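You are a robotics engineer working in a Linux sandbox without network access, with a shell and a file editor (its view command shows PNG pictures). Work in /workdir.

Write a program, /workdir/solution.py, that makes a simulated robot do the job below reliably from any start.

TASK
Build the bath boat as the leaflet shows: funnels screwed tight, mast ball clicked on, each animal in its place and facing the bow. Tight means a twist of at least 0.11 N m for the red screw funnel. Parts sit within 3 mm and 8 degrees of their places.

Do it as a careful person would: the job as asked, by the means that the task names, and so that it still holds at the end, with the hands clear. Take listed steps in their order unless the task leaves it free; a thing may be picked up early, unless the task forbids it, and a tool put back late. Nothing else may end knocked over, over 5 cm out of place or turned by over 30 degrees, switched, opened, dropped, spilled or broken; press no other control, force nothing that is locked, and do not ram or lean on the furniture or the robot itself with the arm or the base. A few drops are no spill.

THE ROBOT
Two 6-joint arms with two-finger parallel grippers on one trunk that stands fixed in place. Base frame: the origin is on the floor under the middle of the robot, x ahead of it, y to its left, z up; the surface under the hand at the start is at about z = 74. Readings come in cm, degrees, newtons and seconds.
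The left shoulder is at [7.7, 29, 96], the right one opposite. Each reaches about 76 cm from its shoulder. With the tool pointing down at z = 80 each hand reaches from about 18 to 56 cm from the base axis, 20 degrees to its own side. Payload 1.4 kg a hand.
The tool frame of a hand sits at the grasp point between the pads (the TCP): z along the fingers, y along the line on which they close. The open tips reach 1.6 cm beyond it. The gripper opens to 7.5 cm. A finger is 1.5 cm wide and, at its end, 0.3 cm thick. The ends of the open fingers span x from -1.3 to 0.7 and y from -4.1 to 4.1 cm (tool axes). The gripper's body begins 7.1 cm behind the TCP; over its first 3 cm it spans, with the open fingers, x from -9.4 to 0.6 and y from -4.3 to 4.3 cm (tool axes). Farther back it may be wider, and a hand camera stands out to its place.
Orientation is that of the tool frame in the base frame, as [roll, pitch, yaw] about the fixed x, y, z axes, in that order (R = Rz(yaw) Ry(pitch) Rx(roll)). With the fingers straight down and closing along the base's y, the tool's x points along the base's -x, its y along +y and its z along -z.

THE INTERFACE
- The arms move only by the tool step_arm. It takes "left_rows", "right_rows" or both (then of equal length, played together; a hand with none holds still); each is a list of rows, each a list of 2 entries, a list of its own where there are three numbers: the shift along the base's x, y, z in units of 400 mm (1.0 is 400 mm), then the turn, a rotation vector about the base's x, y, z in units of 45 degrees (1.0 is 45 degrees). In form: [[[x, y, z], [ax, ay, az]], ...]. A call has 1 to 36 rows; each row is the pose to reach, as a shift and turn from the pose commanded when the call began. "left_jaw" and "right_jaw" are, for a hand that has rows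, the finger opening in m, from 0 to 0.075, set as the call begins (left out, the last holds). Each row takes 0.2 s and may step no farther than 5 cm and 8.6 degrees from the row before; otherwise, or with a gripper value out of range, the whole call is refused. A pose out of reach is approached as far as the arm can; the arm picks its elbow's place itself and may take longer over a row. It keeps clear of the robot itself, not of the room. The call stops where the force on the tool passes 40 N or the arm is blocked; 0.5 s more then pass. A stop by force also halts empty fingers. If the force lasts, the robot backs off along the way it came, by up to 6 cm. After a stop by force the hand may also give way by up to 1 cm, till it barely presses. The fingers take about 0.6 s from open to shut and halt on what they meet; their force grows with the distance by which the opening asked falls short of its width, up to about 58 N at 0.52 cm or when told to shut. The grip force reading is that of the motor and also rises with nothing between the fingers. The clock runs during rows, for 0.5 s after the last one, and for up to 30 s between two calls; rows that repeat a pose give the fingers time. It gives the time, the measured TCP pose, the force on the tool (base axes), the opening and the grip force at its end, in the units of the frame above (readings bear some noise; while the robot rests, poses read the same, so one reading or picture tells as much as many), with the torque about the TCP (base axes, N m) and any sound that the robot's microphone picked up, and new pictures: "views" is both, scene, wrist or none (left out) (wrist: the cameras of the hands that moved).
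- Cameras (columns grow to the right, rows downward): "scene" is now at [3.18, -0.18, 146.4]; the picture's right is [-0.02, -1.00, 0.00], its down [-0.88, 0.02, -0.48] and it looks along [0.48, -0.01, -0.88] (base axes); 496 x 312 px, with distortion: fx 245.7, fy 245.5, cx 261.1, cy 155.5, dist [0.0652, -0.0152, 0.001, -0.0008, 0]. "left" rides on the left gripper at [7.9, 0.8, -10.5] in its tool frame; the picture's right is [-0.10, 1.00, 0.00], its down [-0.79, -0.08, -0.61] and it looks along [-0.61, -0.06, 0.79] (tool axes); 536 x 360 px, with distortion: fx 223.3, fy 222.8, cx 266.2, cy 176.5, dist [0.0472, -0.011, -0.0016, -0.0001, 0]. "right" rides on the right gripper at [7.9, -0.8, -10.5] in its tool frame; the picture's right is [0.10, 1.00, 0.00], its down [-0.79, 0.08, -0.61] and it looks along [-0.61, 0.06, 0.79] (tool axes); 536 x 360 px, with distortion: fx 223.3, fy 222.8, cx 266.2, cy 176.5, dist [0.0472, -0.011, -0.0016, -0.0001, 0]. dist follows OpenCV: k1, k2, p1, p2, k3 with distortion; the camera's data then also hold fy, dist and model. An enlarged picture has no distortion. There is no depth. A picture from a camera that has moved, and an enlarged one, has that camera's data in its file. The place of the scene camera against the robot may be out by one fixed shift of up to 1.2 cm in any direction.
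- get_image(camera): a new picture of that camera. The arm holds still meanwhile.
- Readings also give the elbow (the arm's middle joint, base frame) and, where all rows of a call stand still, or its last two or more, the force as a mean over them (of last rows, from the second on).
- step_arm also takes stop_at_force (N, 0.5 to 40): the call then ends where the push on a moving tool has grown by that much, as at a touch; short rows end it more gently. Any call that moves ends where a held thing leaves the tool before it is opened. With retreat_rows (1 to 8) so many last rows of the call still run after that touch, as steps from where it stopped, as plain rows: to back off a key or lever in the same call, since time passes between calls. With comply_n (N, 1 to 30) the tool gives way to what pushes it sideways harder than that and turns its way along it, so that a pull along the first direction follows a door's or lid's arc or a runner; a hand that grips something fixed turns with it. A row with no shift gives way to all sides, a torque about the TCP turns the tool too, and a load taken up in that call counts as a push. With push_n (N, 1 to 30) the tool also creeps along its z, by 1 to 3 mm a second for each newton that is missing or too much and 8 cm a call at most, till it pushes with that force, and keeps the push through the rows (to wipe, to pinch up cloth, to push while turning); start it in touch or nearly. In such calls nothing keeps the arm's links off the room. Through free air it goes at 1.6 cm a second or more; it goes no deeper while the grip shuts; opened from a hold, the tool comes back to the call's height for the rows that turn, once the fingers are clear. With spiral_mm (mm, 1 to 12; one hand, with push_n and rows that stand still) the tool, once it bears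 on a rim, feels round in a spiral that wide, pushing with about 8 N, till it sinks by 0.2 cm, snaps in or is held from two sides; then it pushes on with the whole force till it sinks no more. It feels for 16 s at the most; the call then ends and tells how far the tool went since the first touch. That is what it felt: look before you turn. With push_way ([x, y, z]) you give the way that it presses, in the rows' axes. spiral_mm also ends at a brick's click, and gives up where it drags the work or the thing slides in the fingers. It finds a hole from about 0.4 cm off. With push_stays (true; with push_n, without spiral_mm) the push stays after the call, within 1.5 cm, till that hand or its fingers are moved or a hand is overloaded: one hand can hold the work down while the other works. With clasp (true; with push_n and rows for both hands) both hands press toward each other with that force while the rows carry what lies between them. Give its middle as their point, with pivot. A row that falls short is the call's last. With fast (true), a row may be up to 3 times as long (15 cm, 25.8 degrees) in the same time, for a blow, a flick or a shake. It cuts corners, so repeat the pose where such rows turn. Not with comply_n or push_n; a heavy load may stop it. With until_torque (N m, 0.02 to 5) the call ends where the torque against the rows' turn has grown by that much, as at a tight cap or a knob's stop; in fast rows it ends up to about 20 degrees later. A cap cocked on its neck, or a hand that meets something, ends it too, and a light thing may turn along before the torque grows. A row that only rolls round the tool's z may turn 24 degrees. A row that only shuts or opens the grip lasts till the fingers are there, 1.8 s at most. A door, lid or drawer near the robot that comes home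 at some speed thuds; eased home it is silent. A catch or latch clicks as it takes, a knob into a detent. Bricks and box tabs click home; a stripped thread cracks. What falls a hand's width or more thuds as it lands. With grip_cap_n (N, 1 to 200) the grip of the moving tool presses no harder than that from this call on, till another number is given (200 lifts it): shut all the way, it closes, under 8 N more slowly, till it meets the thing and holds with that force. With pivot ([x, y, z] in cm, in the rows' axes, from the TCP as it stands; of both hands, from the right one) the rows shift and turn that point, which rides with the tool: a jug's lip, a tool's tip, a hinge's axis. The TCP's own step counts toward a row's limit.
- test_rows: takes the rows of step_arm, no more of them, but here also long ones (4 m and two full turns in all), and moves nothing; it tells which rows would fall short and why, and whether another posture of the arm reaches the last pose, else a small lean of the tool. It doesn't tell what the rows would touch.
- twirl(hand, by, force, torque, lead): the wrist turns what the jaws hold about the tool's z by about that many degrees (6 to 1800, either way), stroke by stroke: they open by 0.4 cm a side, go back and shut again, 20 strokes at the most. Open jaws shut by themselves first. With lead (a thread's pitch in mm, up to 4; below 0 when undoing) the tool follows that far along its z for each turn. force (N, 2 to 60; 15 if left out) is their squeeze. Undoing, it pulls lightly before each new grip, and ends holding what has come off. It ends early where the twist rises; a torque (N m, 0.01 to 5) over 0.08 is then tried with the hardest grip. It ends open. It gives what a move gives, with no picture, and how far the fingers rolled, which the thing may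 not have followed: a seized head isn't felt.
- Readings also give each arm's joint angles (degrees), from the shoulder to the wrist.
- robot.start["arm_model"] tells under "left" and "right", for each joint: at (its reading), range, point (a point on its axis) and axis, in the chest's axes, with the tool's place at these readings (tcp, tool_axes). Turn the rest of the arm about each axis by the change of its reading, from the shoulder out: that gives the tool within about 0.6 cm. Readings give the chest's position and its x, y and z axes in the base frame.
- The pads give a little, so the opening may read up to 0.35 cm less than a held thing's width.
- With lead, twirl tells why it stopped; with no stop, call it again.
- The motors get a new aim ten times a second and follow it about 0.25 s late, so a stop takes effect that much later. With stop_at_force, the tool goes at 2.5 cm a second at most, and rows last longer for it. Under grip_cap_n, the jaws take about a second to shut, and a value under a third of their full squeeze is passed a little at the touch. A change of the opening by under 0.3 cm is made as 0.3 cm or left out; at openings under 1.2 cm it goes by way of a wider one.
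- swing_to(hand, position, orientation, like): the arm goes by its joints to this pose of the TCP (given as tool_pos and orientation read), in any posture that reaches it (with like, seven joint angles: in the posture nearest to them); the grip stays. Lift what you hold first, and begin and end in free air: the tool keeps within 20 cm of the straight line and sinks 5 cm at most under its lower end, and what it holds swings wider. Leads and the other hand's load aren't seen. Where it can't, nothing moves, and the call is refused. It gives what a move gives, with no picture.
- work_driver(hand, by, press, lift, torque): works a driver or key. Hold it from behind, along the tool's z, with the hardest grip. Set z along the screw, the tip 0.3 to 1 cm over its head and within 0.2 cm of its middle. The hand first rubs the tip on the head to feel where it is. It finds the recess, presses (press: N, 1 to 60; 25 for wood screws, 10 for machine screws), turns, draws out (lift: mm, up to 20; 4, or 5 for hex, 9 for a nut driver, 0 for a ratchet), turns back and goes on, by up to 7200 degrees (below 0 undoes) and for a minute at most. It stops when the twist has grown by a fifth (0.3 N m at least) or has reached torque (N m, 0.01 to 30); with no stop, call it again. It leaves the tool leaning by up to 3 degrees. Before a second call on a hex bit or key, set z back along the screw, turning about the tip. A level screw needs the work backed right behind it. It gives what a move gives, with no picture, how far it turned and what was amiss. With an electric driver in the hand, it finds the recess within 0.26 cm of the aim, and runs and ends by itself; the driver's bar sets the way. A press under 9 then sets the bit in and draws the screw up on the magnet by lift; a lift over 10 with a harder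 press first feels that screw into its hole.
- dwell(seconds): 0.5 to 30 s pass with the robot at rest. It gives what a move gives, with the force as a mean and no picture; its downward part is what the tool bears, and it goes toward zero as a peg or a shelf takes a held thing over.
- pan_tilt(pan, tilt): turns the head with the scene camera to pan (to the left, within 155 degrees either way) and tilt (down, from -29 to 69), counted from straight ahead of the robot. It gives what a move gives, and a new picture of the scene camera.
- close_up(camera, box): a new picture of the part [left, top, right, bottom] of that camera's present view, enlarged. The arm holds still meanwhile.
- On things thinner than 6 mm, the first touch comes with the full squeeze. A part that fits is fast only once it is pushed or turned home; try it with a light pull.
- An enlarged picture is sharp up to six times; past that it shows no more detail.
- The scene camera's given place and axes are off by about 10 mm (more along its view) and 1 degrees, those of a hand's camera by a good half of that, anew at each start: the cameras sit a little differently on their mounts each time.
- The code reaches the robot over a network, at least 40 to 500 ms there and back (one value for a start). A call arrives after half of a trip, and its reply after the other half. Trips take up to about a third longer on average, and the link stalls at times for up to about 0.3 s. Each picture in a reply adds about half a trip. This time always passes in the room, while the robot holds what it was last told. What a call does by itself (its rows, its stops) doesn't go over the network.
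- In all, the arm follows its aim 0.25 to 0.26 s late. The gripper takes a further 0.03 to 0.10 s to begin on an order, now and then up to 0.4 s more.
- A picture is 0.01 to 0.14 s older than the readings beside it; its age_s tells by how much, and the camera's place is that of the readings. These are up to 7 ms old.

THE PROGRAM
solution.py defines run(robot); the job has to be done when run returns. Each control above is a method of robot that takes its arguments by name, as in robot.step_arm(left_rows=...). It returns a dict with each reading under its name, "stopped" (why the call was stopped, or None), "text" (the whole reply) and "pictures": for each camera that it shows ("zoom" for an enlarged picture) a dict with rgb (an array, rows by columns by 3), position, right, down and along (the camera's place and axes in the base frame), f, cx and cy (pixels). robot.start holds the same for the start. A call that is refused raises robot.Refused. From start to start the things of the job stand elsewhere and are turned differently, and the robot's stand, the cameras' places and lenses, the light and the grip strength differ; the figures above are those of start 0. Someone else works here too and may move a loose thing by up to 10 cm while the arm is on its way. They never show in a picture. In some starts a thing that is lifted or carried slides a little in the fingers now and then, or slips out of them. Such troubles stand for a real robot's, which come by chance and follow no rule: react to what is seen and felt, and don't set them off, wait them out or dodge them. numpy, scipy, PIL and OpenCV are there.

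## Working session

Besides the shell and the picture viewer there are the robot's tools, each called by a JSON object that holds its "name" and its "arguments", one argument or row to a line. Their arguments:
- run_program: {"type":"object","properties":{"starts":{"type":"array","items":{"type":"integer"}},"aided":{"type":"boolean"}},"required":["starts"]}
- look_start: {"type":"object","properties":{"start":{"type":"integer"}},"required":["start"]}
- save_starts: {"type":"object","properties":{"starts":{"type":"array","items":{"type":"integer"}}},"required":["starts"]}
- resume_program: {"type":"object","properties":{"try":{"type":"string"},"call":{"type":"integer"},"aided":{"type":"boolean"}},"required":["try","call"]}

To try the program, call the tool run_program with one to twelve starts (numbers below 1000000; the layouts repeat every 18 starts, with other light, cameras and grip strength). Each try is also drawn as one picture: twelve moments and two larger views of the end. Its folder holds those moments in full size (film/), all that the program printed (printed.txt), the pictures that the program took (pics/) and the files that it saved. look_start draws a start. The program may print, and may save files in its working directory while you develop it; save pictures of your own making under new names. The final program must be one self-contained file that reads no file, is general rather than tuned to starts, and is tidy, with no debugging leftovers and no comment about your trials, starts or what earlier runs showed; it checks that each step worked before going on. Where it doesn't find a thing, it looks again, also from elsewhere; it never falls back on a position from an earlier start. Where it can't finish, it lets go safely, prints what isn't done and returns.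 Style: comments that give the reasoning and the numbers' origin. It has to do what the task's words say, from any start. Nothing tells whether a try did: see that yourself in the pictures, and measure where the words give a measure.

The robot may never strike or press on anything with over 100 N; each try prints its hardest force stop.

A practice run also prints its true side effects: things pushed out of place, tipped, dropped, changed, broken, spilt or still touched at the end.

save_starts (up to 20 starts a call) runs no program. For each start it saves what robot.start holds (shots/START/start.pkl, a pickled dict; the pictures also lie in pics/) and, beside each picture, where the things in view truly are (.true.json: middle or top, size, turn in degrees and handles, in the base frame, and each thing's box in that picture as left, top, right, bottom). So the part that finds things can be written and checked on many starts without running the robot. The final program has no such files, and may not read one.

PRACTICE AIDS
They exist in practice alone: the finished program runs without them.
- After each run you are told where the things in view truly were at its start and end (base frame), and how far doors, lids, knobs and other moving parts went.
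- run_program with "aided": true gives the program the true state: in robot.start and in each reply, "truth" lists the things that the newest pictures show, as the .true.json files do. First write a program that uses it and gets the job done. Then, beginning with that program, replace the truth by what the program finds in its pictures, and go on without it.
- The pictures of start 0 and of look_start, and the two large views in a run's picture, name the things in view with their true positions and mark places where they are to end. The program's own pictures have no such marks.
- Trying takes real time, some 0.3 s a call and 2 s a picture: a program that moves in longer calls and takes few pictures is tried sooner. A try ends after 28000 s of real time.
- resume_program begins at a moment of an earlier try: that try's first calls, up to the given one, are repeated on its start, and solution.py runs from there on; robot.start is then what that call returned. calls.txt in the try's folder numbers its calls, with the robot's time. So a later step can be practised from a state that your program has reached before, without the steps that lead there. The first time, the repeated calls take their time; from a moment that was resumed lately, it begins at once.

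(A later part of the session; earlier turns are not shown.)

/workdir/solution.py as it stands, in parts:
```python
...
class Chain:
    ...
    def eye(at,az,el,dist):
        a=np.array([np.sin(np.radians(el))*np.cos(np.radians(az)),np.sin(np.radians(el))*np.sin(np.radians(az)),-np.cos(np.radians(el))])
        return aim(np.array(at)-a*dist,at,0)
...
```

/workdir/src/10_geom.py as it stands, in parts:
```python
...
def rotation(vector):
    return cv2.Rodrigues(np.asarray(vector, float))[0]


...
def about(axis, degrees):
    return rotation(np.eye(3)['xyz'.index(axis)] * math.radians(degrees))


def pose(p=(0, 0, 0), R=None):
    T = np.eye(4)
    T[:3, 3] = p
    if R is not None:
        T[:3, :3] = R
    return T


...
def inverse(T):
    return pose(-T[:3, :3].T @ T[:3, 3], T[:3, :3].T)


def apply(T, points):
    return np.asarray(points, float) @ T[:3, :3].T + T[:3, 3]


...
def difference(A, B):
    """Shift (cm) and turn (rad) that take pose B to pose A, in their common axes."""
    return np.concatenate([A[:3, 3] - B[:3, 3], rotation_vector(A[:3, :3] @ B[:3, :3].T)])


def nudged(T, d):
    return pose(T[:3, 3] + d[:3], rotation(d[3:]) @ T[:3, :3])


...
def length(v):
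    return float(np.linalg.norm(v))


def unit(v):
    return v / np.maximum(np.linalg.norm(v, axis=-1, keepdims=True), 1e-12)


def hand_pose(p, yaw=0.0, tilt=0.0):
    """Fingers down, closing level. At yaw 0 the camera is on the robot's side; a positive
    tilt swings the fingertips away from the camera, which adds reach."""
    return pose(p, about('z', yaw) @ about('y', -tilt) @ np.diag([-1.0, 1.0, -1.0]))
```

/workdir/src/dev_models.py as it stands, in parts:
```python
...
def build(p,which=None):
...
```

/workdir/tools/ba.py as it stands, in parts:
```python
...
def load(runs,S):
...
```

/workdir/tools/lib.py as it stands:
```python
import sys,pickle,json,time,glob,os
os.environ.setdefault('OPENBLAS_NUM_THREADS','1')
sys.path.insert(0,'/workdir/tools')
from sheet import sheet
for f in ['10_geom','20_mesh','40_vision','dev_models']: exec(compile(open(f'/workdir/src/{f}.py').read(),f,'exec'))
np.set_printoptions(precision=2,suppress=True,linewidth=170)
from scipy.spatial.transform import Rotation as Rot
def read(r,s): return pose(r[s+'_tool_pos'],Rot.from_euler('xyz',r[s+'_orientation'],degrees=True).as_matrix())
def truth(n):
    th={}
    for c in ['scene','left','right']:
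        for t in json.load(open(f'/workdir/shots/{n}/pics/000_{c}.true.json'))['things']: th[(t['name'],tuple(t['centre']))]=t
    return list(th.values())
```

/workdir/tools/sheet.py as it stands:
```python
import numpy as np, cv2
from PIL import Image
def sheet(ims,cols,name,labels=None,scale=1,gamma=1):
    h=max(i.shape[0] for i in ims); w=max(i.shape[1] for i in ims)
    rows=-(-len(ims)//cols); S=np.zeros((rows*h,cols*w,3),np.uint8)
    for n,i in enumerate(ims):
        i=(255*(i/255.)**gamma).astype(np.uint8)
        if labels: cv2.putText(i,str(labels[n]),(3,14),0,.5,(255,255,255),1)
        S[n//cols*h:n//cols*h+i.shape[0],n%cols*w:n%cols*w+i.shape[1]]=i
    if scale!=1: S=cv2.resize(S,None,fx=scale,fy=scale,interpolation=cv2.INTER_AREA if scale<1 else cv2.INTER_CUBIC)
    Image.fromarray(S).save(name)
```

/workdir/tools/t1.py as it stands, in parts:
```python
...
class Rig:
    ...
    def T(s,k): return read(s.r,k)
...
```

View /workdir/pics/a.png

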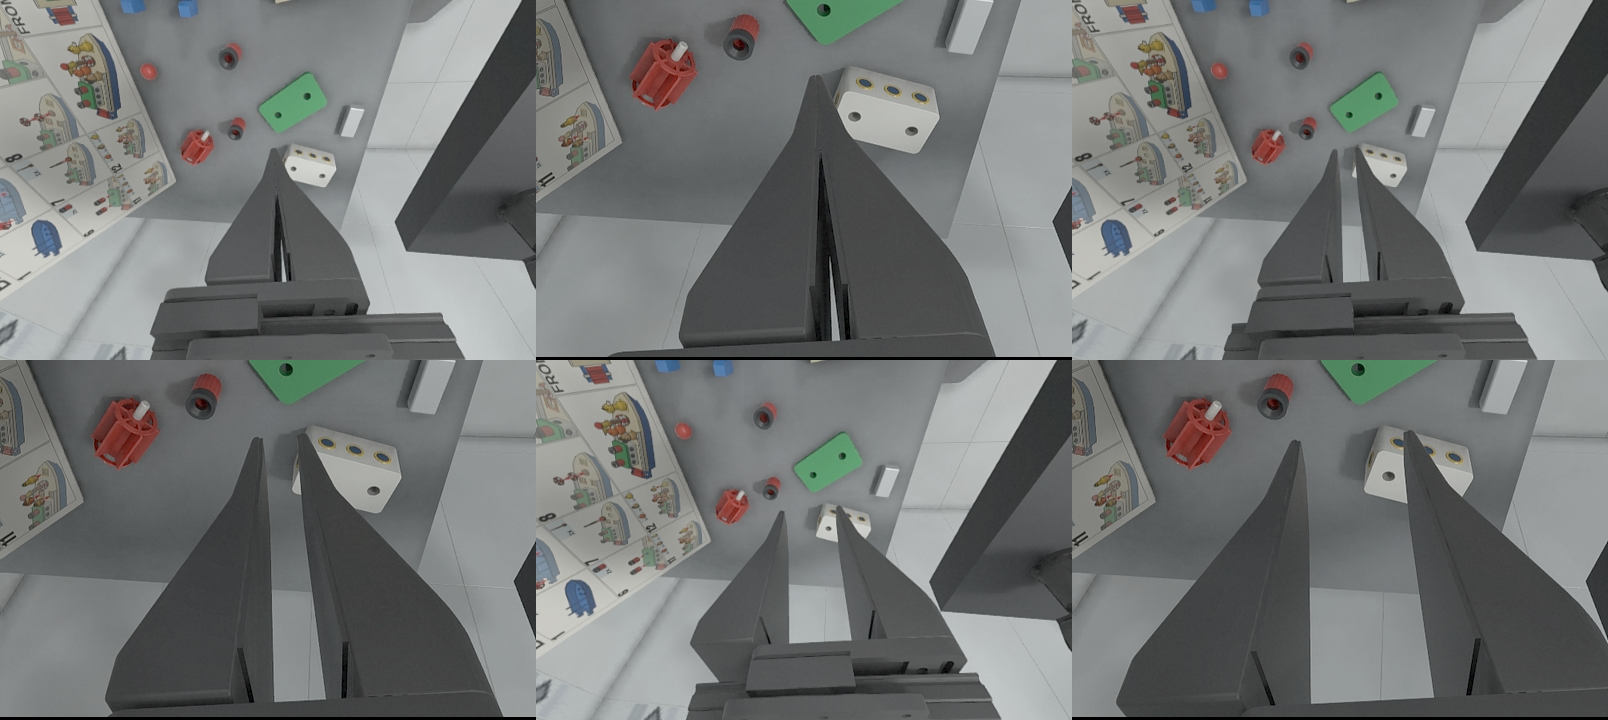

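View /workdir/pics/b1.png

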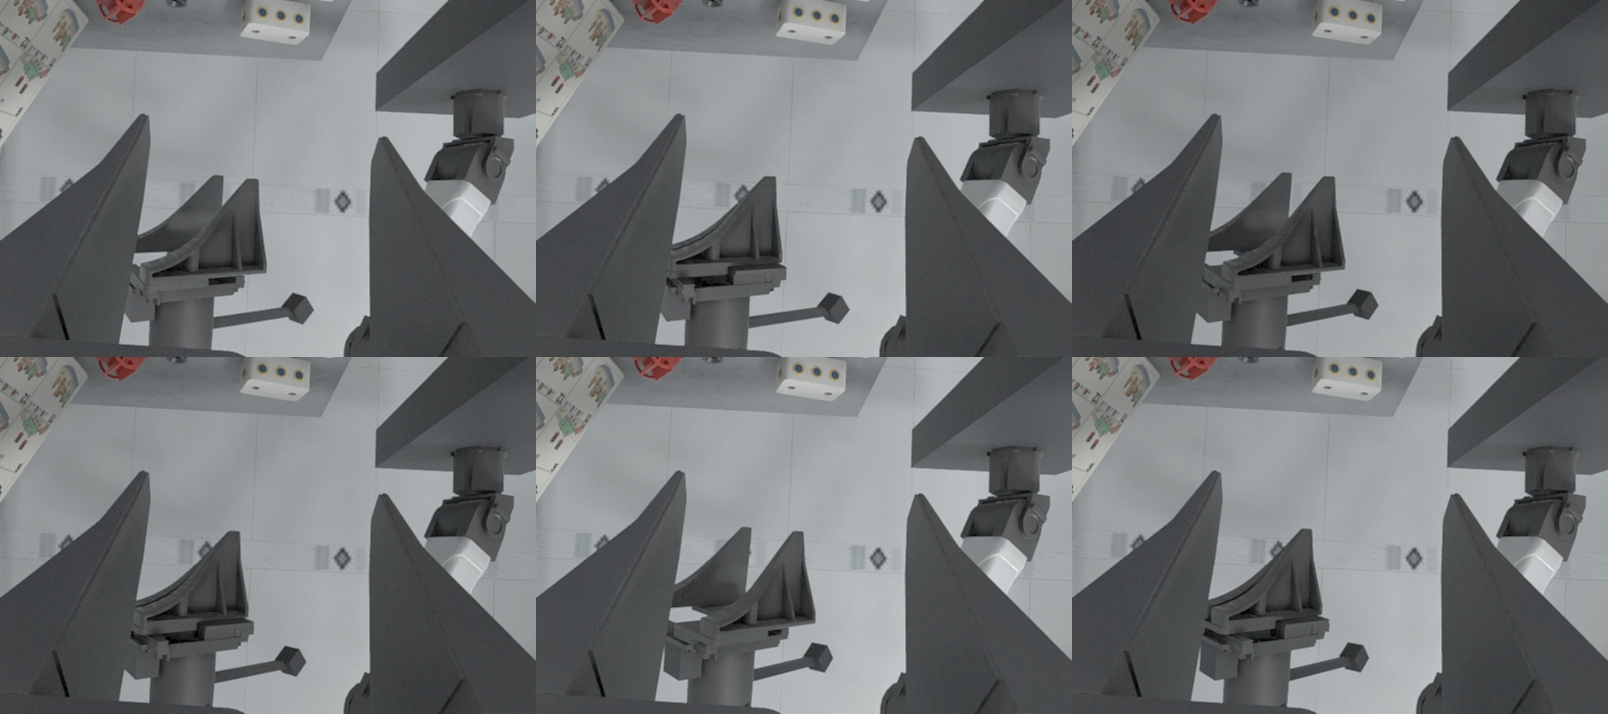

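```bash
cd /workdir; cat > tools/t6.py <<'E'
from lib import *
from scipy.optimize import least_squares
cams=pickle.load(open('cams.pkl','rb'))
class Chain:
    def __init__(s,m,chest):
        k=[i for i,(a,b) in enumerate(m['range']) if b>a]
        s.k=k; s.at=np.radians(np.array(m['at'])[k]); s.lim=np.radians(np.array(m['range'])[k])
        s.pt=np.array(m['point'])[k]+chest; s.ax=np.array(m['axis'])[k]; s.ax/=np.linalg.norm(s.ax,axis=1)[:,None]
        u,_,v=np.linalg.svd(np.array(m['tool_axes']).T); s.T0=pose(np.array(m['tcp'])+chest,u@v)
    def fk(s,q):
        R=np.eye(3);t=np.zeros(3);A=np.zeros((6,3));P=np.zeros((6,3))
        for i in range(6):
            A[i]=R@s.ax[i];P[i]=R@s.pt[i]+t
            Ri=rotation(s.ax[i]*(q[i]-s.at[i])); t=t+R@(s.pt[i]-Ri@s.pt[i]); R=R@Ri
        return pose(t,R)@s.T0,A,P
for run in ['006_start2','006_start6','006_start14']:
    log,shots,st=pickle.load(open(f'runs/{run}/data.pkl','rb'))
    for side in('left','right'):
        ch=Chain(st['arm_model'][side],np.array([0,0,96.]))
        V=[c for c in cams if c['run']==run and c['cam']==side and c['tag']=='cal']
        print(run,side,len(V))
        for c in V:
            q=np.radians(np.array(c['r'][side+'_joint angles'])[ch.k]); T,A,P=ch.fk(q)
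            H=read(c['r'],side); M=inverse(H)@c['C']; Ht=c['T']@inverse(M)
            d=difference(Ht,H); J=np.vstack([np.cross(A,T[:3,3]-P).T,A.T])
            if run=='006_start2': print(np.degrees(q).round(0),d[:3],np.degrees(d[3:]),np.degrees(np.linalg.solve(J,d)))
            else: print(np.degrees(q).round(0),np.degrees(np.linalg.solve(J,d)))
E
python tools/t6.py
```

```text
006_start2 left 14
[ 48.  32.  77.  48. 102.  28.] [ 0.85 -0.44 -0.37] [ 2.32 -1.16 -0.46] [ 0.45  3.12 -4.09  1.72  2.21 -0.98]
[ 56.   9. 107.  43.  95.  13.] [ 0.62 -0.6  -0.33] [ 2.33 -1.33 -0.29] [ 0.91  2.93 -2.82  1.02  2.47 -0.31]
[ 56.  44.  53.  80. 102.  81.] [ 1.18  0.05 -0.6 ] [ 2.25 -1.17 -1.07] [-0.44  3.58 -4.92  2.25  2.16 -1.63]
[ 32.  34.  74.  52.  81. -24.] [ 0.05 -0.91 -0.48] [ 2.37 -1.06 -0.71] [ 1.92  1.76 -1.84  0.39  2.82  0.26]
[ 53.  40.  64.  70.  87. -24.] [-0.06 -0.59 -0.69] [ 1.81 -1.56 -1.02] [ 1.46  1.75 -1.24 -0.04  2.37  0.19]
[ 52.  -5. 120.  43.  89.  -2.] [ 0.32 -0.65 -0.27] [ 2.01 -1.17 -0.75] [ 1.61  2.46 -1.79  0.2   2.33 -0.01]
[45. 29. 80. 45. 90. -0.] [ 0.21 -0.86 -0.46] [ 2.21 -1.37 -0.76] [ 1.55  2.44 -2.8   0.95  2.63 -0.38]
[ 50.  39.  58.  83.  90. -16.] [ 0.19 -0.64 -0.71] [ 1.74 -1.44 -1.16] [ 1.3   2.08 -1.67  0.    2.22  0.17]
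[47. 11. 96. 61. 89. -7.] [ 0.34 -0.66 -0.53] [ 2.04 -1.08 -1.07] [ 1.47  2.34 -1.62  0.04  2.22 -0.06]
[ 36.  43.  53.  66.  84. -18.] [ 0.09 -0.94 -0.51] [ 2.28 -1.17 -0.83] [ 1.76  2.45 -3.13  1.06  2.69  0.08]
[ 56.  36.  72.  73. 102.  92.] [ 1.2   0.31 -0.53] [ 2.24 -1.01 -1.11] [-0.73  2.45 -2.8   1.24  2.11 -1.86]
[ 28.  41.  57.  82.  64. -93.] [-0.78 -0.49 -0.5 ] [ 1.84 -1.09 -1.36] [ 1.85 -1.5   3.39 -2.23  2.13  0.58]
[ 35.  32.  77.  49.  85. -11.] [ 0.33 -0.69 -0.51] [ 2.3  -1.02 -0.54] [ 1.44  2.2  -2.41  0.69  2.63 -0.1 ]
[ 44.  37.  68.  75.  76. -91.] [-0.62  0.09 -0.55] [ 1.56 -1.35 -1.04] [ 1.31 -1.22  3.24 -1.96  2.06  0.26]
006_start2 right 14
[28. 21. 85. 57. 95. 18.] [-0.4  -0.47  0.25] [-1.51  0.76 -0.77] [ 0.1   0.   -0.73  2.14  1.19  0.56]
[41. 26. 81. 78. 91. -8.] [ 0.12 -0.74  0.59] [-1.61 -0.37 -0.33] [-0.39 -0.23 -0.76  1.76  1.46  0.08]
[ 49.  27.  83.  72. 102. -84.] [ 0.41 -0.82  0.57] [-1.5   0.25 -0.53] [-0.94  0.41 -1.61  2.41  0.81 -0.39]
[31. 30. 76. 59. 92.  7.] [-0.46 -0.45  0.19] [-1.77  0.59 -0.43] [ 0.29 -0.08 -0.39  1.91  1.36  0.4 ]
[ 39.  18.  97.  60.  86. -36.] [-0.03  0.74  0.19] [ 0.84  1.16 -0.32] [ 0.28  1.21 -2.09  1.2  -1.31  0.74]
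[ 36.  23.  76.  77.  87. -36.] [-0.18 -0.7   0.46] [-1.41  0.21 -0.18] [-0.25 -0.23 -0.58  1.83  1.   -0.15]
[ 19.  11. 102.  48.  83. -20.] [-0.52 -0.47  0.11] [-1.21  1.02 -0.67] [-0.03 -0.25 -0.17  1.74  0.99  0.35]
[ 50.   7. 110.  53. 106.  59.] [-0.09 -0.55  0.28] [-2.32 -0.03 -0.75] [ 0.33  0.49 -1.3   2.8   1.68  0.84]
[ 38.  10. 110.  48.  87. -16.] [-0.22 -0.86  0.36] [-1.65  0.38 -0.45] [-0.39 -0.51 -0.3   2.13  1.06 -0.19]
[25. 59. 33. 79. 91.  7.] [-0.53 -0.28  0.14] [-1.6   0.85 -0.4 ] [ 0.32  0.29 -0.85  2.02  1.18  0.54]
[ 24.  21.  87.  71.  80. -81.] [ 0.01 -0.65  0.38] [-1.32  1.12 -0.37] [-0.59  0.9  -2.05  2.76  0.73 -0.25]
[ 43.  22.  91.  66.  95. -86.] [ 0.29 -0.88  0.65] [-1.25  0.55 -0.6 ] [-1.08  0.17 -1.61  2.65  0.54 -0.48]
[ 16.  24.  90.  42.  74. -34.] [-0.48 -0.45 -0.01] [-1.    1.34 -0.8 ] [-0.12 -0.05 -0.34  1.84  0.82  0.4 ]
[ 42.  36.  69.  80.  92. -28.] [ 0.11 -0.72  0.59] [-1.38 -0.25 -0.29] [-0.41 -0.22 -0.68  1.63  1.2  -0.02]
006_start6 left 0
006_start6 right 3
[ 31.  45.  54.  56. 102.  26.] [ 0.05 -1.61  1.27  0.08  1.11  2.48]
[43. 39. 69. 71. 91. 32.] [-0.31 -0.16 -1.81  1.96  1.41  2.45]
[48. 43. 59. 82. 91. -8.] [-0.68  1.05 -3.9   2.87  0.67  2.27]
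006_start14 left 12
[ 33.  48.  54.  59. 105.  37.] [-3.06  4.19 -6.71  6.39 -2.55 -0.19]
[ 26.  34.  68.  73.  80. -63.] [-1.47  5.31 -7.49  6.88 -1.86  0.97]
[36. 28. 79. 66. 94. 30.] [-3.61  3.34 -3.89  4.74 -2.13 -0.9 ]
[ 22.  45.  47.  72.  82. -28.] [ -1.88   7.63 -12.67   9.76  -2.31   0.64]
[  27.   34.   73.   76.   79. -101.] [-1.18  3.68 -5.11  5.62 -1.38  1.55]
[  29.   34.   73.   79.   80. -117.] [-1.31  2.9  -4.08  5.17 -1.44  1.35]
[  29.   34.   73.   79.   80. -117.] [-1.3   2.91 -4.08  5.17 -1.44  1.37]
[  30.   35.   75.   76.   81. -117.] [-1.25  2.57 -3.58  4.96 -1.24  1.37]
[44. 50. 49. 83. 76.  8.] [-2.79  4.62 -6.58  6.35 -0.94 -0.12]
[44. 52. 43. 83. 76.  2.] [ -2.26   8.26 -13.48   9.92  -1.54  -0.03]
[52. 46. 59. 84. 74. 28.] [-3.28  2.14 -1.83  4.03 -0.64 -0.53]
[ 50.   5. 131.  10.  85. 117.] [-3.92  1.51 -0.03  3.48 -3.   -0.61]
006_start14 right 14
[ 32.  60.  34.  69.  86. -10.] [-0.81 -0.03 -0.35  3.7  -0.39 -1.78]
[ 41.  58.  37.  83.  82. -70.] [ -1.57   6.55 -13.25  11.13   0.52  -2.61]
[ 38.  28.  82.  53.  78. -35.] [-1.38  0.97 -2.2   5.07 -0.39 -2.8 ]
[ 40.  37.  71.  50. 102.  29.] [-0.34  0.04 -0.66  3.12 -0.34 -1.61]
[ 63.  26.  86.  55. 112.  59.] [ 0.31  0.83 -1.55  3.6   0.67 -1.03]
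[ 57.  30.  82.  54. 112.  58.] [ 0.41  0.81 -2.01  3.97  0.42 -1.18]
[29. 42. 58. 57. 88. -6.] [-0.5   0.05 -0.81  3.67 -0.46 -1.65]
[ 34.  44.  54.  73.  70. -67.] [-1.68  3.91 -7.62  8.27  0.32 -2.94]
[ 56.  27.  81.  56. 104.  39.] [-0.2   0.64 -1.7   4.06  0.11 -1.35]
[38. 58. 33. 69. 99. 22.] [-0.08 -1.22  1.94  1.83 -0.28 -1.49]
[ 39.  48.  54.  74.  81. -63.] [-1.67  3.85 -7.86  8.4   0.3  -2.72]
[ 44.  13. 102.  42.  89.  -2.] [-1.15 -0.05 -0.79  4.07 -0.48 -2.24]
[ 25.  61.  30.  73.  77. -35.] [-0.85  2.24 -4.47  6.45 -0.37 -2.11]
[47. 48. 51. 79. 94. 49.] [-0.02  1.39 -3.57  4.53  0.48 -0.92]
```

```bash
cd /workdir; cat > tools/t7.py <<'E'
exec(open('tools/t6.py').read().split('for run in')[0])
def grav(T,A,P):
    # crude masses: upper arm, fore arm, wrist, hand
    pts=[(P[1]+P[2])/2,(P[2]+P[3])/2,P[3],P[4],apply(T,[-4.4,0,-12])]; m=[1.3,.9,.45,.4,.9]; first=[1,2,3,4,5]
    tau=np.zeros(6)
    for p,mm,f in zip(pts,m,first):
        for j in range(f+1): tau[j]+=A[j]@np.cross((p-P[j])/100,[0,0,-9.81*mm])
    return tau
for run in ['006_start2','006_start14','005_start0']:
    log,shots,st=pickle.load(open(f'runs/{run}/data.pkl','rb'))
    for side in('left','right'):
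        ch=Chain(st['arm_model'][side],np.array([0,0,96.]))
        V=[c for c in cams if c['run']==run and c['cam']==side and ('deck' in c['use'] or 'hull' in c['use'])]
        if len(V)<5: continue
        def res(x,sag):
            R=[]
            for c in V:
                q=np.radians(np.array(c['r'][side+'_joint angles'])[ch.k]); T,A,P=ch.fk(q)
                H=read(c['r'],side); M=inverse(H)@c['C']
                dq=x[:6]+(x[12:18]*grav(T,A,P) if sag else 0)
                T2=ch.fk(q+np.radians(dq))[0]@inverse(T)@H@M@nudged(np.eye(4),np.r_[x[6:9],np.radians(x[9:12])])
                d=difference(c['T'],T2); 
                at=apply(c['T'],[0,0,25]); e=at-apply(T2,[0,0,25])
                R.append(np.r_[e,np.degrees(d[3:])])
            return np.array(R)
        for sag in(0,1):
            f=lambda x:np.r_[(res(x,sag)/[.05,.05,.1,.2,.2,.2]).ravel(),x[:6]/2,x[6:9]/.4,x[9:12]/.5,x[12:]/.5]
            s=least_squares(f,np.zeros(18),loss='soft_l1'); R=res(s.x,sag)
            print(run,side,len(V),sag,s.x,'med',np.median(abs(R),0))
        if run=='006_start2': print(R)
E
python tools/t7.py
```

```text
006_start2 left 14 0 [ 0.42  0.46  0.17 -0.03  2.02 -0.77 -0.46  0.47  0.8   0.07  0.06  0.32  0.    0.    0.    0.    0.    0.  ] med [0.08 0.02 0.02 0.03 0.08 0.19]
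006_start2 left 14 1 [ 0.44  0.71  0.28  0.15  2.02 -0.76 -0.45  0.38  0.86  0.04  0.06  0.31  0.   -0.02 -0.07  0.3  -0.33 -0.  ] med [0.07 0.06 0.02 0.08 0.09 0.18]
[[ 0.04  0.01 -0.02 -0.06 -0.01 -0.06]
 [ 0.08  0.12  0.03  0.18  0.18  0.22]
 [ 0.02 -0.01 -0.01  0.26  0.03  0.19]
 [-0.09 -0.18  0.03  0.08 -0.14 -0.14]
 [ 0.07  0.08 -0.07  0.03  0.01  0.16]
 [-0.11 -0.    0.11 -0.13  0.29 -0.24]
 [-0.22 -0.2  -0.01 -0.04 -0.13 -0.41]
 [ 0.16  0.02 -0.01 -0.09 -0.04  0.29]
 [-0.03 -0.01 -0.   -0.08  0.24 -0.14]
 [-0.09 -0.2   0.03  0.02 -0.12 -0.18]
 [-0.    0.04  0.04  0.28  0.09  0.25]
 [ 0.03 -0.21 -0.02  0.17 -0.08 -0.1 ]
 [ 0.02  0.   -0.01 -0.04 -0.09 -0.04]
 [ 0.19  0.07  0.    0.06 -0.01  0.28]]
006_start2 right 14 0 [-0.04  0.73 -1.39  2.17  1.05  0.33  0.06 -0.16 -0.31 -0.28 -0.1  -0.08  0.    0.    0.    0.    0.    0.  ] med [0.09 0.16 0.05 0.07 0.16 0.13]
006_start2 right 14 1 [-0.09  1.06 -1.26  2.19  1.05  0.31  0.11 -0.26 -0.24 -0.3  -0.11 -0.12 -0.   -0.02 -0.09  0.93 -2.43 -0.  ] med [0.05 0.14 0.05 0.09 0.2  0.13]
[[ 0.05  0.02  0.03  0.24  0.08 -0.07]
 [ 0.33 -0.22  0.08 -0.11 -0.31 -0.09]
 [ 0.05 -0.17 -0.01 -0.02  0.24 -0.25]
 [-0.05  0.12 -0.06 -0.11  0.07  0.2 ]
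 [-0.06  1.75  0.1   2.28  0.77  0.12]
 [ 0.03  0.03  0.05 -0.01 -0.17  0.26]
 [-0.04  0.07 -0.07  0.02 -0.11  0.01]
 [-0.03 -0.3  -0.04 -0.15  0.22 -0.16]
 [-0.   -0.25  0.05 -0.07 -0.12  0.15]
 [ 0.07  0.33 -0.12 -0.04  0.31  0.13]
 [ 0.04  0.02  0.02 -0.25  0.19  0.03]
 [ 0.01 -0.16  0.18  0.19  0.23 -0.26]
 [ 0.    0.09 -0.02 -0.06 -0.01 -0.1 ]
 [ 0.25 -0.05  0.08  0.01 -0.21 -0.04]]
006_start14 left 13 0 [-1.97  2.94 -2.11  3.4  -1.31  0.51  0.31  0.93 -0.17  0.04  0.02 -0.09  0.    0.    0.    0.    0.    0.  ] med [0.05 0.31 0.05 0.2  0.31 0.06]
006_start14 left 13 1 [-2.07  4.69 -0.94  3.84 -1.44  0.43  0.27  0.85 -0.01  0.18  0.01 -0.1   0.   -0.14 -0.33  0.38  0.29  0.  ] med [0.04 0.28 0.12 0.36 0.22 0.05]
006_start14 right 14 0 [-0.55  2.06 -1.76  2.68  0.88 -1.3  -0.06  0.45 -1.14 -0.03  1.1   0.46  0.    0.    0.    0.    0.    0.  ] med [0.07 0.08 0.13 0.13 0.1  0.17]
006_start14 right 14 1 [-0.52  3.49 -0.79  2.85  0.94 -1.29 -0.07  0.39 -1.15 -0.09  1.1   0.49  0.   -0.1  -0.24  0.28 -0.24  0.  ] med [0.07 0.08 0.09 0.2  0.16 0.17]
005_start0 left 11 0 [ 0.7   0.13  0.07  0.08  3.38 -2.25 -0.7   0.37 -0.25 -0.96 -0.13  0.22  0.    0.    0.    0.    0.    0.  ] med [0.11 0.02 0.06 0.18 0.15 0.06]
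005_start0 left 11 1 [ 0.73  0.1   2.41  0.31  2.99 -2.09 -0.6   0.33 -0.23 -1.08  0.12  0.58  0.    0.01 -0.44  0.1  -0.15  0.  ] med [0.08 0.01 0.03 0.19 0.11 0.05]
005_start0 right 7 0 [ 0.5   0.58  0.11 -3.95 -0.75  6.35  0.06 -0.96 -0.77 -0.1   0.18  0.33  0.    0.    0.    0.    0.    0.  ] med [0.05 0.03 0.02 0.25 0.15 0.07]
005_start0 right 7 1 [ 0.55 -2.47  3.55 -3.87 -0.68  6.39  0.04 -0.8  -0.19 -0.07  0.23  0.4  -0.    0.18 -0.44  0.96  0.12 -0.  ] med [0.04 0.03 0.05 0.19 0.05 0.06]
```

```bash
cd /workdir; python - <<'E'
import pickle,json
st=pickle.load(open('shots/0/start.pkl','rb'))
print(json.dumps(st['arm_model']))
print(st['text'][:1500])
E
```

```text
{"left": {"at": [31.23, 16.21, 0.0, 81.01, 82.5, 90.55, 31.13], "range": [[-148.0, 173.0], [-88.0, 118.0], [0.0, 0.0], [2.0, 175.0], [-88.0, 88.0], [2.0, 178.0], [-118.0, 118.0]], "point": [[6.0, 30.0, -4.09], [7.71, 28.96, 0.0], [7.71, 28.96, 0.0], [14.01, 25.14, 25.35], [35.44, 12.15, 28.23], [38.85, 10.08, 20.85], [35.5, 12.15, 17.3]], "axis": [[0.0, 0.0, -1.0], [0.5185, 0.8551, 0.0], [0.0, 0.0, 0.0], [0.5185, 0.8551, 0.0], [0.5185, 0.8551, 0.0], [0.855, -0.5185, 0.005], [-0.0093, -0.0056, 0.9999]], "slides": [false, false, false, false, false, false, false], "tcp": [31.22, 12.23, 4.16], "tool_axes": [[-1.0, 0.0018, -0.0093], [0.0017, 1.0, 0.0056], [0.0093, 0.0056, -0.9999]]}, "right": {"at": [29.47, 12.81, 0.0, 92.79, 75.52, 89.52, 28.67], "range": [[-148.0, 173.0], [-88.0, 118.0], [0.0, 0.0], [2.0, 175.0], [-88.0, 88.0], [2.0, 178.0], [-118.0, 118.0]], "point": [[6.0, -30.0, -4.09], [7.74, -29.01, 0.0], [7.74, -29.01, 0.0], [12.84, -26.13, 25.74], [34.78, -13.73, 24.93], [38.1, -11.86, 17.46], [34.59, -13.81, 14.0]], "axis": [[0.0, 0.0, 1.0], [-0.492, 0.8706, 0.0], [0.0, 0.0, 0.0], [-0.492, 0.8706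, 0.0], [-0.492, 0.8706, 0.0], [-0.8704, -0.4919, 0.0195], [-0.0211, -0.0022, -0.9998]], "slides": [false, false, false, false, false, false, false], "tcp": [29.91, -13.9, 1.0], "tool_axes": [[-0.9997, -0.0138, 0.0212], [-0.0138, 0.9999, -0.0019], [-0.0211, -0.0022, -0.9998]]}}
t: 0.0
left_tool_pos: [31.25, 12.23, 100.17]
left_orientation: [179.7, 0.5, 179.9]
left_force: [-0.3, 0.5, -0.5]
left_wrist_torque: [0.01, -0.03, 0.02]
left_grip_width: 7.5
left_gripper_force: 0.0
left_joint angles: [31.2, 16.2, 0.0, 81.0, 82.5, 90.5, 31.1]
left_elbow: [13.97, 25.08, 121.4]
right_tool_pos: [29.92, -13.91, 96.99]
right_orientation: [-179.9, -1.2, -179.2]
right_force: [-0.3, -0.2, 0.0]
right_wrist_torque: [0.02, 0.0, 0.01]
right_grip_width: 7.5
right_gripper_force: 0.1
right_joint angles: [29.5, 12.8, 0.0, 92.8, 75.5, 89.5, 28.7]
right_elbow: [12.81, -26.09, 121.71]
chest position: [0.01, 0.02, 96.0]
chest axes: [[1.0, 0.0, 0.0], [0.0, 1.0, 0.0], [0.0, 0.0, 1.0]]
head pan, tilt: [-1.3, 61.5]
```

```bash
cd /workdir; cat > src/30_linkage.py <<'E'
# --------------------------------------------------------------------------
# Arm kinematics
# --------------------------------------------------------------------------

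def turns(axis, angles):
    """Rotation matrices about one coordinate axis for an array of angles (rad)."""
    c, s = np.cos(angles), np.sin(angles)
    R = np.zeros(np.shape(angles) + (3, 3))
    i, j = (axis + 1) % 3, (axis + 2) % 3
    R[..., axis, axis], R[..., i, i], R[..., j, j], R[..., i, j], R[..., j, i] = 1, c, c, -s, s
    return R


class Linkage:
    """Closed-form kinematics, for whole arrays of poses. The joints (rad) are: azimuth, three
    pitches (0 is straight on), the wrist's sideways bend and its roll."""

    # The model's ranges with a margin for the joints' sag; the elbow stays off its stretch.
    LOW = np.radians([-135, -60, 10, -84.5, -80, -114])
    HIGH = np.radians([135, 112, 150, 84.5, 80, 114])

    def __init__(self, model, chest):
        base, shoulder, _, elbow, wrist, bend, roll = np.array(model['point']) + chest
        roll_axis = unit(np.array(model['axis'][6]))
        centre = roll + roll_axis * ((bend - roll) @ roll_axis)
        self.base = np.array([base[0], base[1], shoulder[2]])
        self.offset = length(shoulder - self.base)
        self.links = np.array([length(elbow - shoulder), length(wrist - elbow), length(centre - wrist)])
        self.tcp = np.array(model['tool_axes']) @ (np.array(model['tcp']) + chest - centre)

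    def joints(self, q):
        """Places of the shoulder, the elbow, the wrist's pitch joint and the wrist's centre."""
        pitch = np.cumsum(q[..., 1:4], -1)
        zero = np.zeros(q.shape[:-1] + (1,))
        out = self.offset + np.concatenate([zero, np.cumsum(self.links * np.sin(pitch), -1)], -1)
        up = np.concatenate([zero, np.cumsum(self.links * np.cos(pitch), -1)], -1)
        return self.base + np.stack([out * np.cos(q[..., :1]), out * np.sin(q[..., :1]), up], -1)

    def forward(self, q):
        R = turns(2, q[..., 0]) @ turns(1, q[..., 1:4].sum(-1)) @ turns(0, q[..., 4]) @ turns(2, q[..., 5])
        T = np.zeros(q.shape[:-1] + (4, 4))
        T[..., :3, :3], T[..., :3, 3], T[..., 3, 3] = R, self.joints(q)[..., 3, :] + R @ self.tcp, 1
        return T

    def backward(self, T):
        """Elbow-up joints; beyond the reach the elbow comes out straight, which is out of range."""
        centre = T[..., :3, 3] - T[..., :3, :3] @ self.tcp - self.base
        azimuth = np.arctan2(centre[..., 1], centre[..., 0])
        M = turns(2, -azimuth) @ T[..., :3, :3]
        pitch = np.arctan2(M[..., 0, 2], M[..., 2, 2]) % (2 * np.pi)
        upper, fore, short = self.links
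        out = np.hypot(centre[..., 0], centre[..., 1]) - self.offset - short * np.sin(pitch)
        up = centre[..., 2] - short * np.cos(pitch)
        elbow = np.arccos(np.clip((out ** 2 + up ** 2 - upper ** 2 - fore ** 2) / (2 * upper * fore), -1, 1))
        shoulder = np.arctan2(out, up) - np.arctan2(fore * np.sin(elbow), upper + fore * np.cos(elbow))
        return np.stack([azimuth, shoulder, elbow, pitch - shoulder - elbow,
                         -np.arcsin(np.clip(M[..., 1, 2], -1, 1)), np.arctan2(M[..., 1, 0], M[..., 1, 1])], -1)

    def margin(self, q):
        """Degrees to the nearest joint limit; below zero the posture can't be taken."""
        return np.degrees(np.minimum(q - self.LOW, self.HIGH - q).min(-1))

    def axes(self, q):
        """A point on each joint's axis, and its direction."""
        shoulder, elbow, wrist, centre = self.joints(q)
        plane = turns(2, q[0])
        across = plane[:, 1]
        pitched = plane @ turns(1, q[1:4].sum())
        return (np.array([self.base, shoulder, elbow, wrist, centre, centre]),
                np.array([(0, 0, 1), across, across, across, pitched[:, 0], (pitched @ turns(0, q[4]))[:, 2]]))

    def jacobian(self, q, point=None):
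        """Shift of a point that rides with the hand (the TCP if none is given), and turn."""
        point = self.forward(q)[:3, 3] if point is None else point
        places, ways = self.axes(q)
        return np.vstack([np.cross(ways, point - places).T, ways.T])

    def gravity(self, q):
        """Torque of the arm's own weight on each joint (N m), from rough masses: it only
        gives the form of the sag, whose size is measured."""
        places, ways = self.axes(q)
        masses = [(1.3, (places[1] + places[2]) / 2), (0.9, (places[2] + places[3]) / 2), (0.45, places[3]),
                  (0.4, places[4]), (0.9, places[5] + 5 * ways[5])]
        torque = np.zeros(6)
        for last, (mass, at) in enumerate(masses, 2):
            lever = at - places[:last]
            torque[:last] += 0.0981 * mass * (lever[:, 0] * ways[:last, 1] - lever[:, 1] * ways[:last, 0])
        return torque

E
cat > tools/build.py <<'E'
import sys,glob
# usage: build.py [extra dev files...]; only= prefix list
parts=sorted(glob.glob('/workdir/src/[0-9][0-9]_*.py'))
args=sys.argv[1:]
if args and args[0].startswith('upto'): parts=[p for p in parts if int(p.split('/')[-1][:2])<=int(args[0][4:])]; args=args[1:]
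open('/workdir/solution.py','w').write('\n\n\n'.join(open(p).read().strip('\n') for p in parts+args)+'\n')
E
cat > src/x_pos.py <<'E'
import sys,pickle
np.set_printoptions(precision=2,suppress=True,linewidth=170)
def reading(r,s):
    a,b,c=r[s+'_orientation']; return pose(r[s+'_tool_pos'],about('z',c)@about('y',b)@about('x',a))
BAND=np.radians([.25,.8,.65,.4,.4,.4])
class A:
    def __init__(s,robot,side):
        s.robot=robot; s.side=side; s.L=Linkage(robot.start['arm_model'][side],np.array([0,0,96.]))
        s.aim=reading(robot.start,side); s.q=s.L.backward(s.aim); s.c=s.q.copy(); s.log=[]
    def send(s,cs,tag,**kw):
        Ts=s.L.forward(np.array(cs))
        for k in range(0,len(Ts),36):
            rows=[[list(d[:3]/40),list(np.degrees(d[3:])/45)] for d in (difference(T,s.aim) for T in Ts[k:k+36])]
            r=s.robot.step_arm(**{s.side+'_rows':rows},**kw); s.aim=Ts[k:k+36][-1]
        if r['stopped'] or any('reach' in k for k in r): print('STOP',tag,r['text'][:600])
        q0=s.q; s.q=s.L.backward(reading(r,s.side)); s.c=np.array(cs[-1]); s.r=r
        s.log.append((tag,np.array(cs),q0,s.q.copy(),r[s.side+'_force'],r[s.side+'_wrist_torque'],r['t']))
    def glide(s,c,tag,step=3,ease=True):
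        d=difference(s.L.forward(c),s.L.forward(s.c)); n=int(max(length(d[:3])/step,np.degrees(abs(c-s.c).max())/4,np.degrees(length(d[3:]))/4)*1.3)+4
        t=np.arange(1,n+1)/n; t=.5-.5*np.cos(np.pi*t)
        s.send(s.c+t[:,None]*(c-s.c),tag)
def run(robot):
    sys.stdout=open('log.txt','w'); rng=np.random.default_rng(1)
    arms={k:A(robot,k) for k in('left','right')}; sg={'left':1,'right':-1}
    for k,a in arms.items(): a.glide(a.L.backward(hand_pose((28,42*sg[k],96),20*sg[k],10)),'park')
    for k,a in arms.items():
        for trial in range(9):
            while 1:
                az=rng.uniform(-60,10)*sg[k]; r=rng.uniform(24,62)
                T=hand_pose((6+r*np.cos(np.radians(az)),30*sg[k]+r*np.sin(np.radians(az)),rng.uniform(92,95)),az+rng.uniform(-70,70),rng.uniform(0,35))
                q=a.L.backward(T)
                if a.L.margin(q)>5 and T[0,3]>26 and T[0,3]<56: break
            a.glide(q,'go'); c=a.c.copy()
            # slow hysteresis loops, all joints together
            for sign in(1,-1):
                a.glide(c+sign*np.radians([1,-2,2,2,2,2]),'edge')
            base=a.c.copy()
            if trial<3:
                for i in range(1,9): a.send([base+np.radians([.12,-.35,.3,.25,.25,.25])*i],'stair')
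                base=a.c.copy()
                for i in range(1,9): a.send([base+np.radians([.04,-.06,.06,.08,.08,.08])*i],'fine')
                a.send([a.c]*10,'wait')
            else:
                n=[6,10,16][trial%3]
                a.send([c+np.radians([.5,1.3,1.1,1.2,1.2,1.2])*(1-i/n)*(-1)**i for i in range(n+1) for j in range(1+(trial>5))],f'dither{n},{1+(trial>5)}')
                a.glide(c+np.radians([1,-2,2,2,2,2]),'edge')
        a.glide(a.L.backward(hand_pose((28,42*sg[k],96),20*sg[k],10)),'park')
    pickle.dump({k:(a.log,[a.L.gravity(l[3]) for l in a.log]) for k,a in arms.items()},open('data.pkl','wb'))
E
python tools/build.py upto30 src/x_pos.py; python - <<'E'
import pickle,numpy as np
exec(open('/workdir/solution.py').read())
st=pickle.load(open('/workdir/shots/0/start.pkl','rb'))
for s in('left','right'):
    L=Linkage(st['arm_model'][s],np.array([0,0,96.])); q=L.backward(reading(st,s)); print(L.base,L.offset,L.links,L.tcp,np.degrees(q),st[s+'_joint angles'],abs(L.forward(q)-reading(st,s)).max(),L.gravity(q))
E
```

```text
[ 6. 30. 96.] 2.001424492705133 [26.4  25.22  7.4 ] [ 4.4  -0.   16.63] [-31.19  16.28  67.13  96.32  -0.52 -31.09] [31.2, 16.2, 0.0, 81.0, 82.5, 90.5, 31.1] 1.7763568394002505e-15 [0.   7.81 5.41 0.01 0.   0.  ]
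[  6. -30.  96.] 2.0019240744843443 [26.4  25.21  7.39] [ 4.4  -0.   16.63] [29.45 12.83 79.03 89.24 -0.49 28.64] [29.5, 12.8, 0.0, 92.8, 75.5, 89.5, 28.7] 3.552713678800501e-15 [ 0.    7.31  5.41 -0.03  0.    0.  ]
```

{"name": "run_program", "arguments": {
  "starts": [0,2,5]
}}

```text
start 0: the program ran to its end; ended at 380 s after 186 calls; force stops 0; side effects: none; picture: runs/007_start0/film.png
truly, at the start (base frame, cm): blue boat hull middle [51.8, -2.7, 80.1], turned -97.0 degrees; steel ballast bar middle [49.9, 30.5, 74.8], turned -75.0 degrees; red paddle wheel middle [24.3, 23.5, 76.1], turned 135.0 degrees; cream boat deck middle [28.9, -2.5, 75.4], turned 102.0 degrees; white boat cabin middle [48.1, 40.9, 76.0], turned 56.0 degrees; green cabin roof middle [36.1, 32.1, 74.5], turned -123.0 degrees; brown boat mast middle [43.3, -48.2, 80.3], turned -65.0 degrees; striped lifebuoy middle [33.2, -48.1, 74.6], turned 124.0 degrees; striped lifebuoy middle [39.0, -42.7, 74.6], turned 176.0 degrees; yellow pennant middle [49.4, -34.1, 75.5], turned -26.0 degrees; giraffe body middle [49.1, -25.3, 77.4], turned -117.0 degrees; giraffe head middle [23.9, -24.6, 75.8], turned -31.0 degrees; lion body middle [33.7, -29.8, 76.3], turned -132.0 degrees; lion head middle [22.2, -31.6, 75.8], turned -106.0 degrees; fox body middle [45.3, -41.5, 76.3], turned -164.0 degrees; fox head middle [66.9, -38.8, 75.7], turned 4.0 degrees
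truly, at the end (base frame, cm): blue boat hull middle [51.8, -2.7, 80.1], turned -97.0 degrees; steel ballast bar middle [49.9, 30.5, 74.8], turned -75.0 degrees; red paddle wheel middle [24.3, 23.5, 76.1], turned 135.0 degrees; cream boat deck middle [28.9, -2.5, 75.4], turned 102.0 degrees; white boat cabin middle [48.1, 40.9, 76.0], turned 56.0 degrees; green cabin roof middle [36.1, 32.1, 74.5], turned -123.0 degrees; brown boat mast middle [43.3, -48.2, 80.3], turned -65.0 degrees; striped lifebuoy middle [33.2, -48.1, 74.6], turned 124.0 degrees; striped lifebuoy middle [39.0, -42.7, 74.6], turned 176.0 degrees; yellow pennant middle [49.4, -34.1, 75.5], turned -26.0 degrees; giraffe body middle [49.1, -25.3, 77.4], turned -117.0 degrees; giraffe head middle [23.9, -24.6, 75.8], turned -31.0 degrees; lion body middle [33.7, -29.8, 76.3], turned -132.0 degrees; lion head middle [22.2, -31.6, 75.8], turned -106.0 degrees; fox body middle [45.3, -41.5, 76.3], turned -164.0 degrees; fox head middle [66.9, -38.8, 75.7], turned 4.0 degrees

start 2: the program ran to its end; ended at 345 s after 186 calls; force stops 0; side effects: none; picture: runs/007_start2/film.png
truly, at the start (base frame, cm): blue boat hull middle [51.8, -6.9, 80.1], turned -94.0 degrees; steel ballast bar middle [27.6, 24.1, 74.8], turned -97.0 degrees; cream boat deck middle [35.4, -5.9, 75.4], turned -82.0 degrees; white boat cabin middle [33.8, 32.5, 76.0], turned -16.0 degrees; green cabin roof middle [37.1, 21.5, 74.5], turned 35.0 degrees; brown boat mast middle [39.4, -37.2, 80.3], turned -83.0 degrees; striped lifebuoy middle [38.8, -43.4, 74.6], turned 113.0 degrees; striped lifebuoy middle [66.0, -27.5, 74.6], turned -107.0 degrees; yellow pennant middle [37.1, -31.1,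 75.5], turned -140.0 degrees; giraffe body middle [45.5, -45.0, 77.4], turned -128.0 degrees; giraffe head middle [48.1, -57.9, 75.8], turned 165.0 degrees; lion body middle [48.4, -28.3, 76.3], turned 144.0 degrees; lion head middle [68.5, -35.1, 75.8], turned 3.0 degrees; fox body middle [51.2, -34.5, 76.3], turned 91.0 degrees; fox head middle [28.6, -41.1, 75.7], turned 52.0 degrees; red screw funnel middle [45.6, 14.1, 75.8], turned 12.0 degrees
truly, at the end (base frame, cm): blue boat hull middle [51.8, -6.9, 80.1], turned -94.0 degrees; steel ballast bar middle [27.6, 24.1, 74.8], turned -97.0 degrees; red paddle wheel middle [54.2, 29.1, 76.1], turned -40.0 degrees; cream boat deck middle [35.4, -5.9, 75.4], turned -82.0 degrees; white boat cabin middle [33.8, 32.5, 76.0], turned -16.0 degrees; green cabin roof middle [37.1, 21.5, 74.5], turned 35.0 degrees; brown boat mast middle [39.4, -37.2, 80.3], turned -83.0 degrees; striped lifebuoy middle [38.8, -43.4, 74.6], turned 113.0 degrees; striped lifebuoy middle [66.0, -27.5, 74.6], turned -107.0 degrees; yellow pennant middle [37.1, -31.1, 75.5], turned -140.0 degrees; giraffe body middle [45.5, -45.0, 77.4], turned -128.0 degrees; giraffe head middle [48.1, -57.9, 75.8], turned 165.0 degrees; lion body middle [48.4, -28.3, 76.3], turned 144.0 degrees; lion head middle [68.5, -35.1, 75.8], turned 3.0 degrees; fox body middle [51.2, -34.5, 76.3], turned 91.0 degrees; fox head middle [28.6, -41.1, 75.7], turned 52.0 degrees

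start 5: the program ran to its end; ended at 371 s after 186 calls; force stops 0; side effects: none; picture: runs/007_start5/film.png
truly, at the start (base frame, cm): blue boat hull middle [52.9, 5.1, 80.1], turned -91.0 degrees; steel ballast bar middle [35.3, 24.9, 74.8], turned 69.0 degrees; red paddle wheel middle [36.4, 34.7, 76.1], turned -117.0 degrees; cream boat deck middle [38.0, 5.0, 75.4], turned -87.0 degrees; white boat cabin middle [64.3, 19.5, 76.0], turned 102.0 degrees; green cabin roof middle [57.2, 32.1, 74.5], turned 80.0 degrees; brown boat mast middle [32.5, -23.5, 80.3], turned -77.0 degrees; striped lifebuoy middle [59.0, -29.3, 74.6], turned -159.0 degrees; striped lifebuoy middle [56.8, -18.2, 74.6], turned 106.0 degrees; yellow pennant middle [39.6, -36.6, 75.5], turned 158.0 degrees; giraffe body middle [66.6, 2.9, 77.4], turned 78.0 degrees; giraffe head middle [63.8, -19.8, 75.8], turned -74.0 degrees; lion body middle [48.5, -31.5, 76.3], turned -162.0 degrees; lion head middle [70.1, -3.8, 75.8], turned 159.0 degrees; fox body middle [37.5, -12.9, 76.3], turned -115.0 degrees; fox head middle [39.2, -18.8, 75.7], turned 162.0 degrees
truly, at the end (base frame, cm): blue boat hull middle [52.9, 5.1, 80.1], turned -91.0 degrees; steel ballast bar middle [35.3, 24.9, 74.8], turned 69.0 degrees; red paddle wheel middle [36.4, 34.7, 76.1], turned -117.0 degrees; cream boat deck middle [38.0, 5.0, 75.4], turned -87.0 degrees; white boat cabin middle [64.3, 19.5, 76.0], turned 102.0 degrees; green cabin roof middle [57.2, 32.1, 74.5], turned 80.0 degrees; brown boat mast middle [32.5, -23.5, 80.3], turned -77.0 degrees; striped lifebuoy middle [59.0, -29.3, 74.6], turned -159.0 degrees; striped lifebuoy middle [56.8, -18.2, 74.6], turned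 106.0 degrees; yellow pennant middle [39.6, -36.6, 75.5], turned 158.0 degrees; giraffe body middle [66.6, 2.9, 77.4], turned 78.0 degrees; giraffe head middle [63.8, -19.8, 75.8], turned -74.0 degrees; lion body middle [48.5, -31.5, 76.3], turned -162.0 degrees; lion head middle [70.1, -3.8, 75.8], turned 159.0 degrees; fox body middle [37.5, -12.9, 76.3], turned -115.0 degrees; fox head middle [39.2, -18.8, 75.7], turned 162.0 degrees
```

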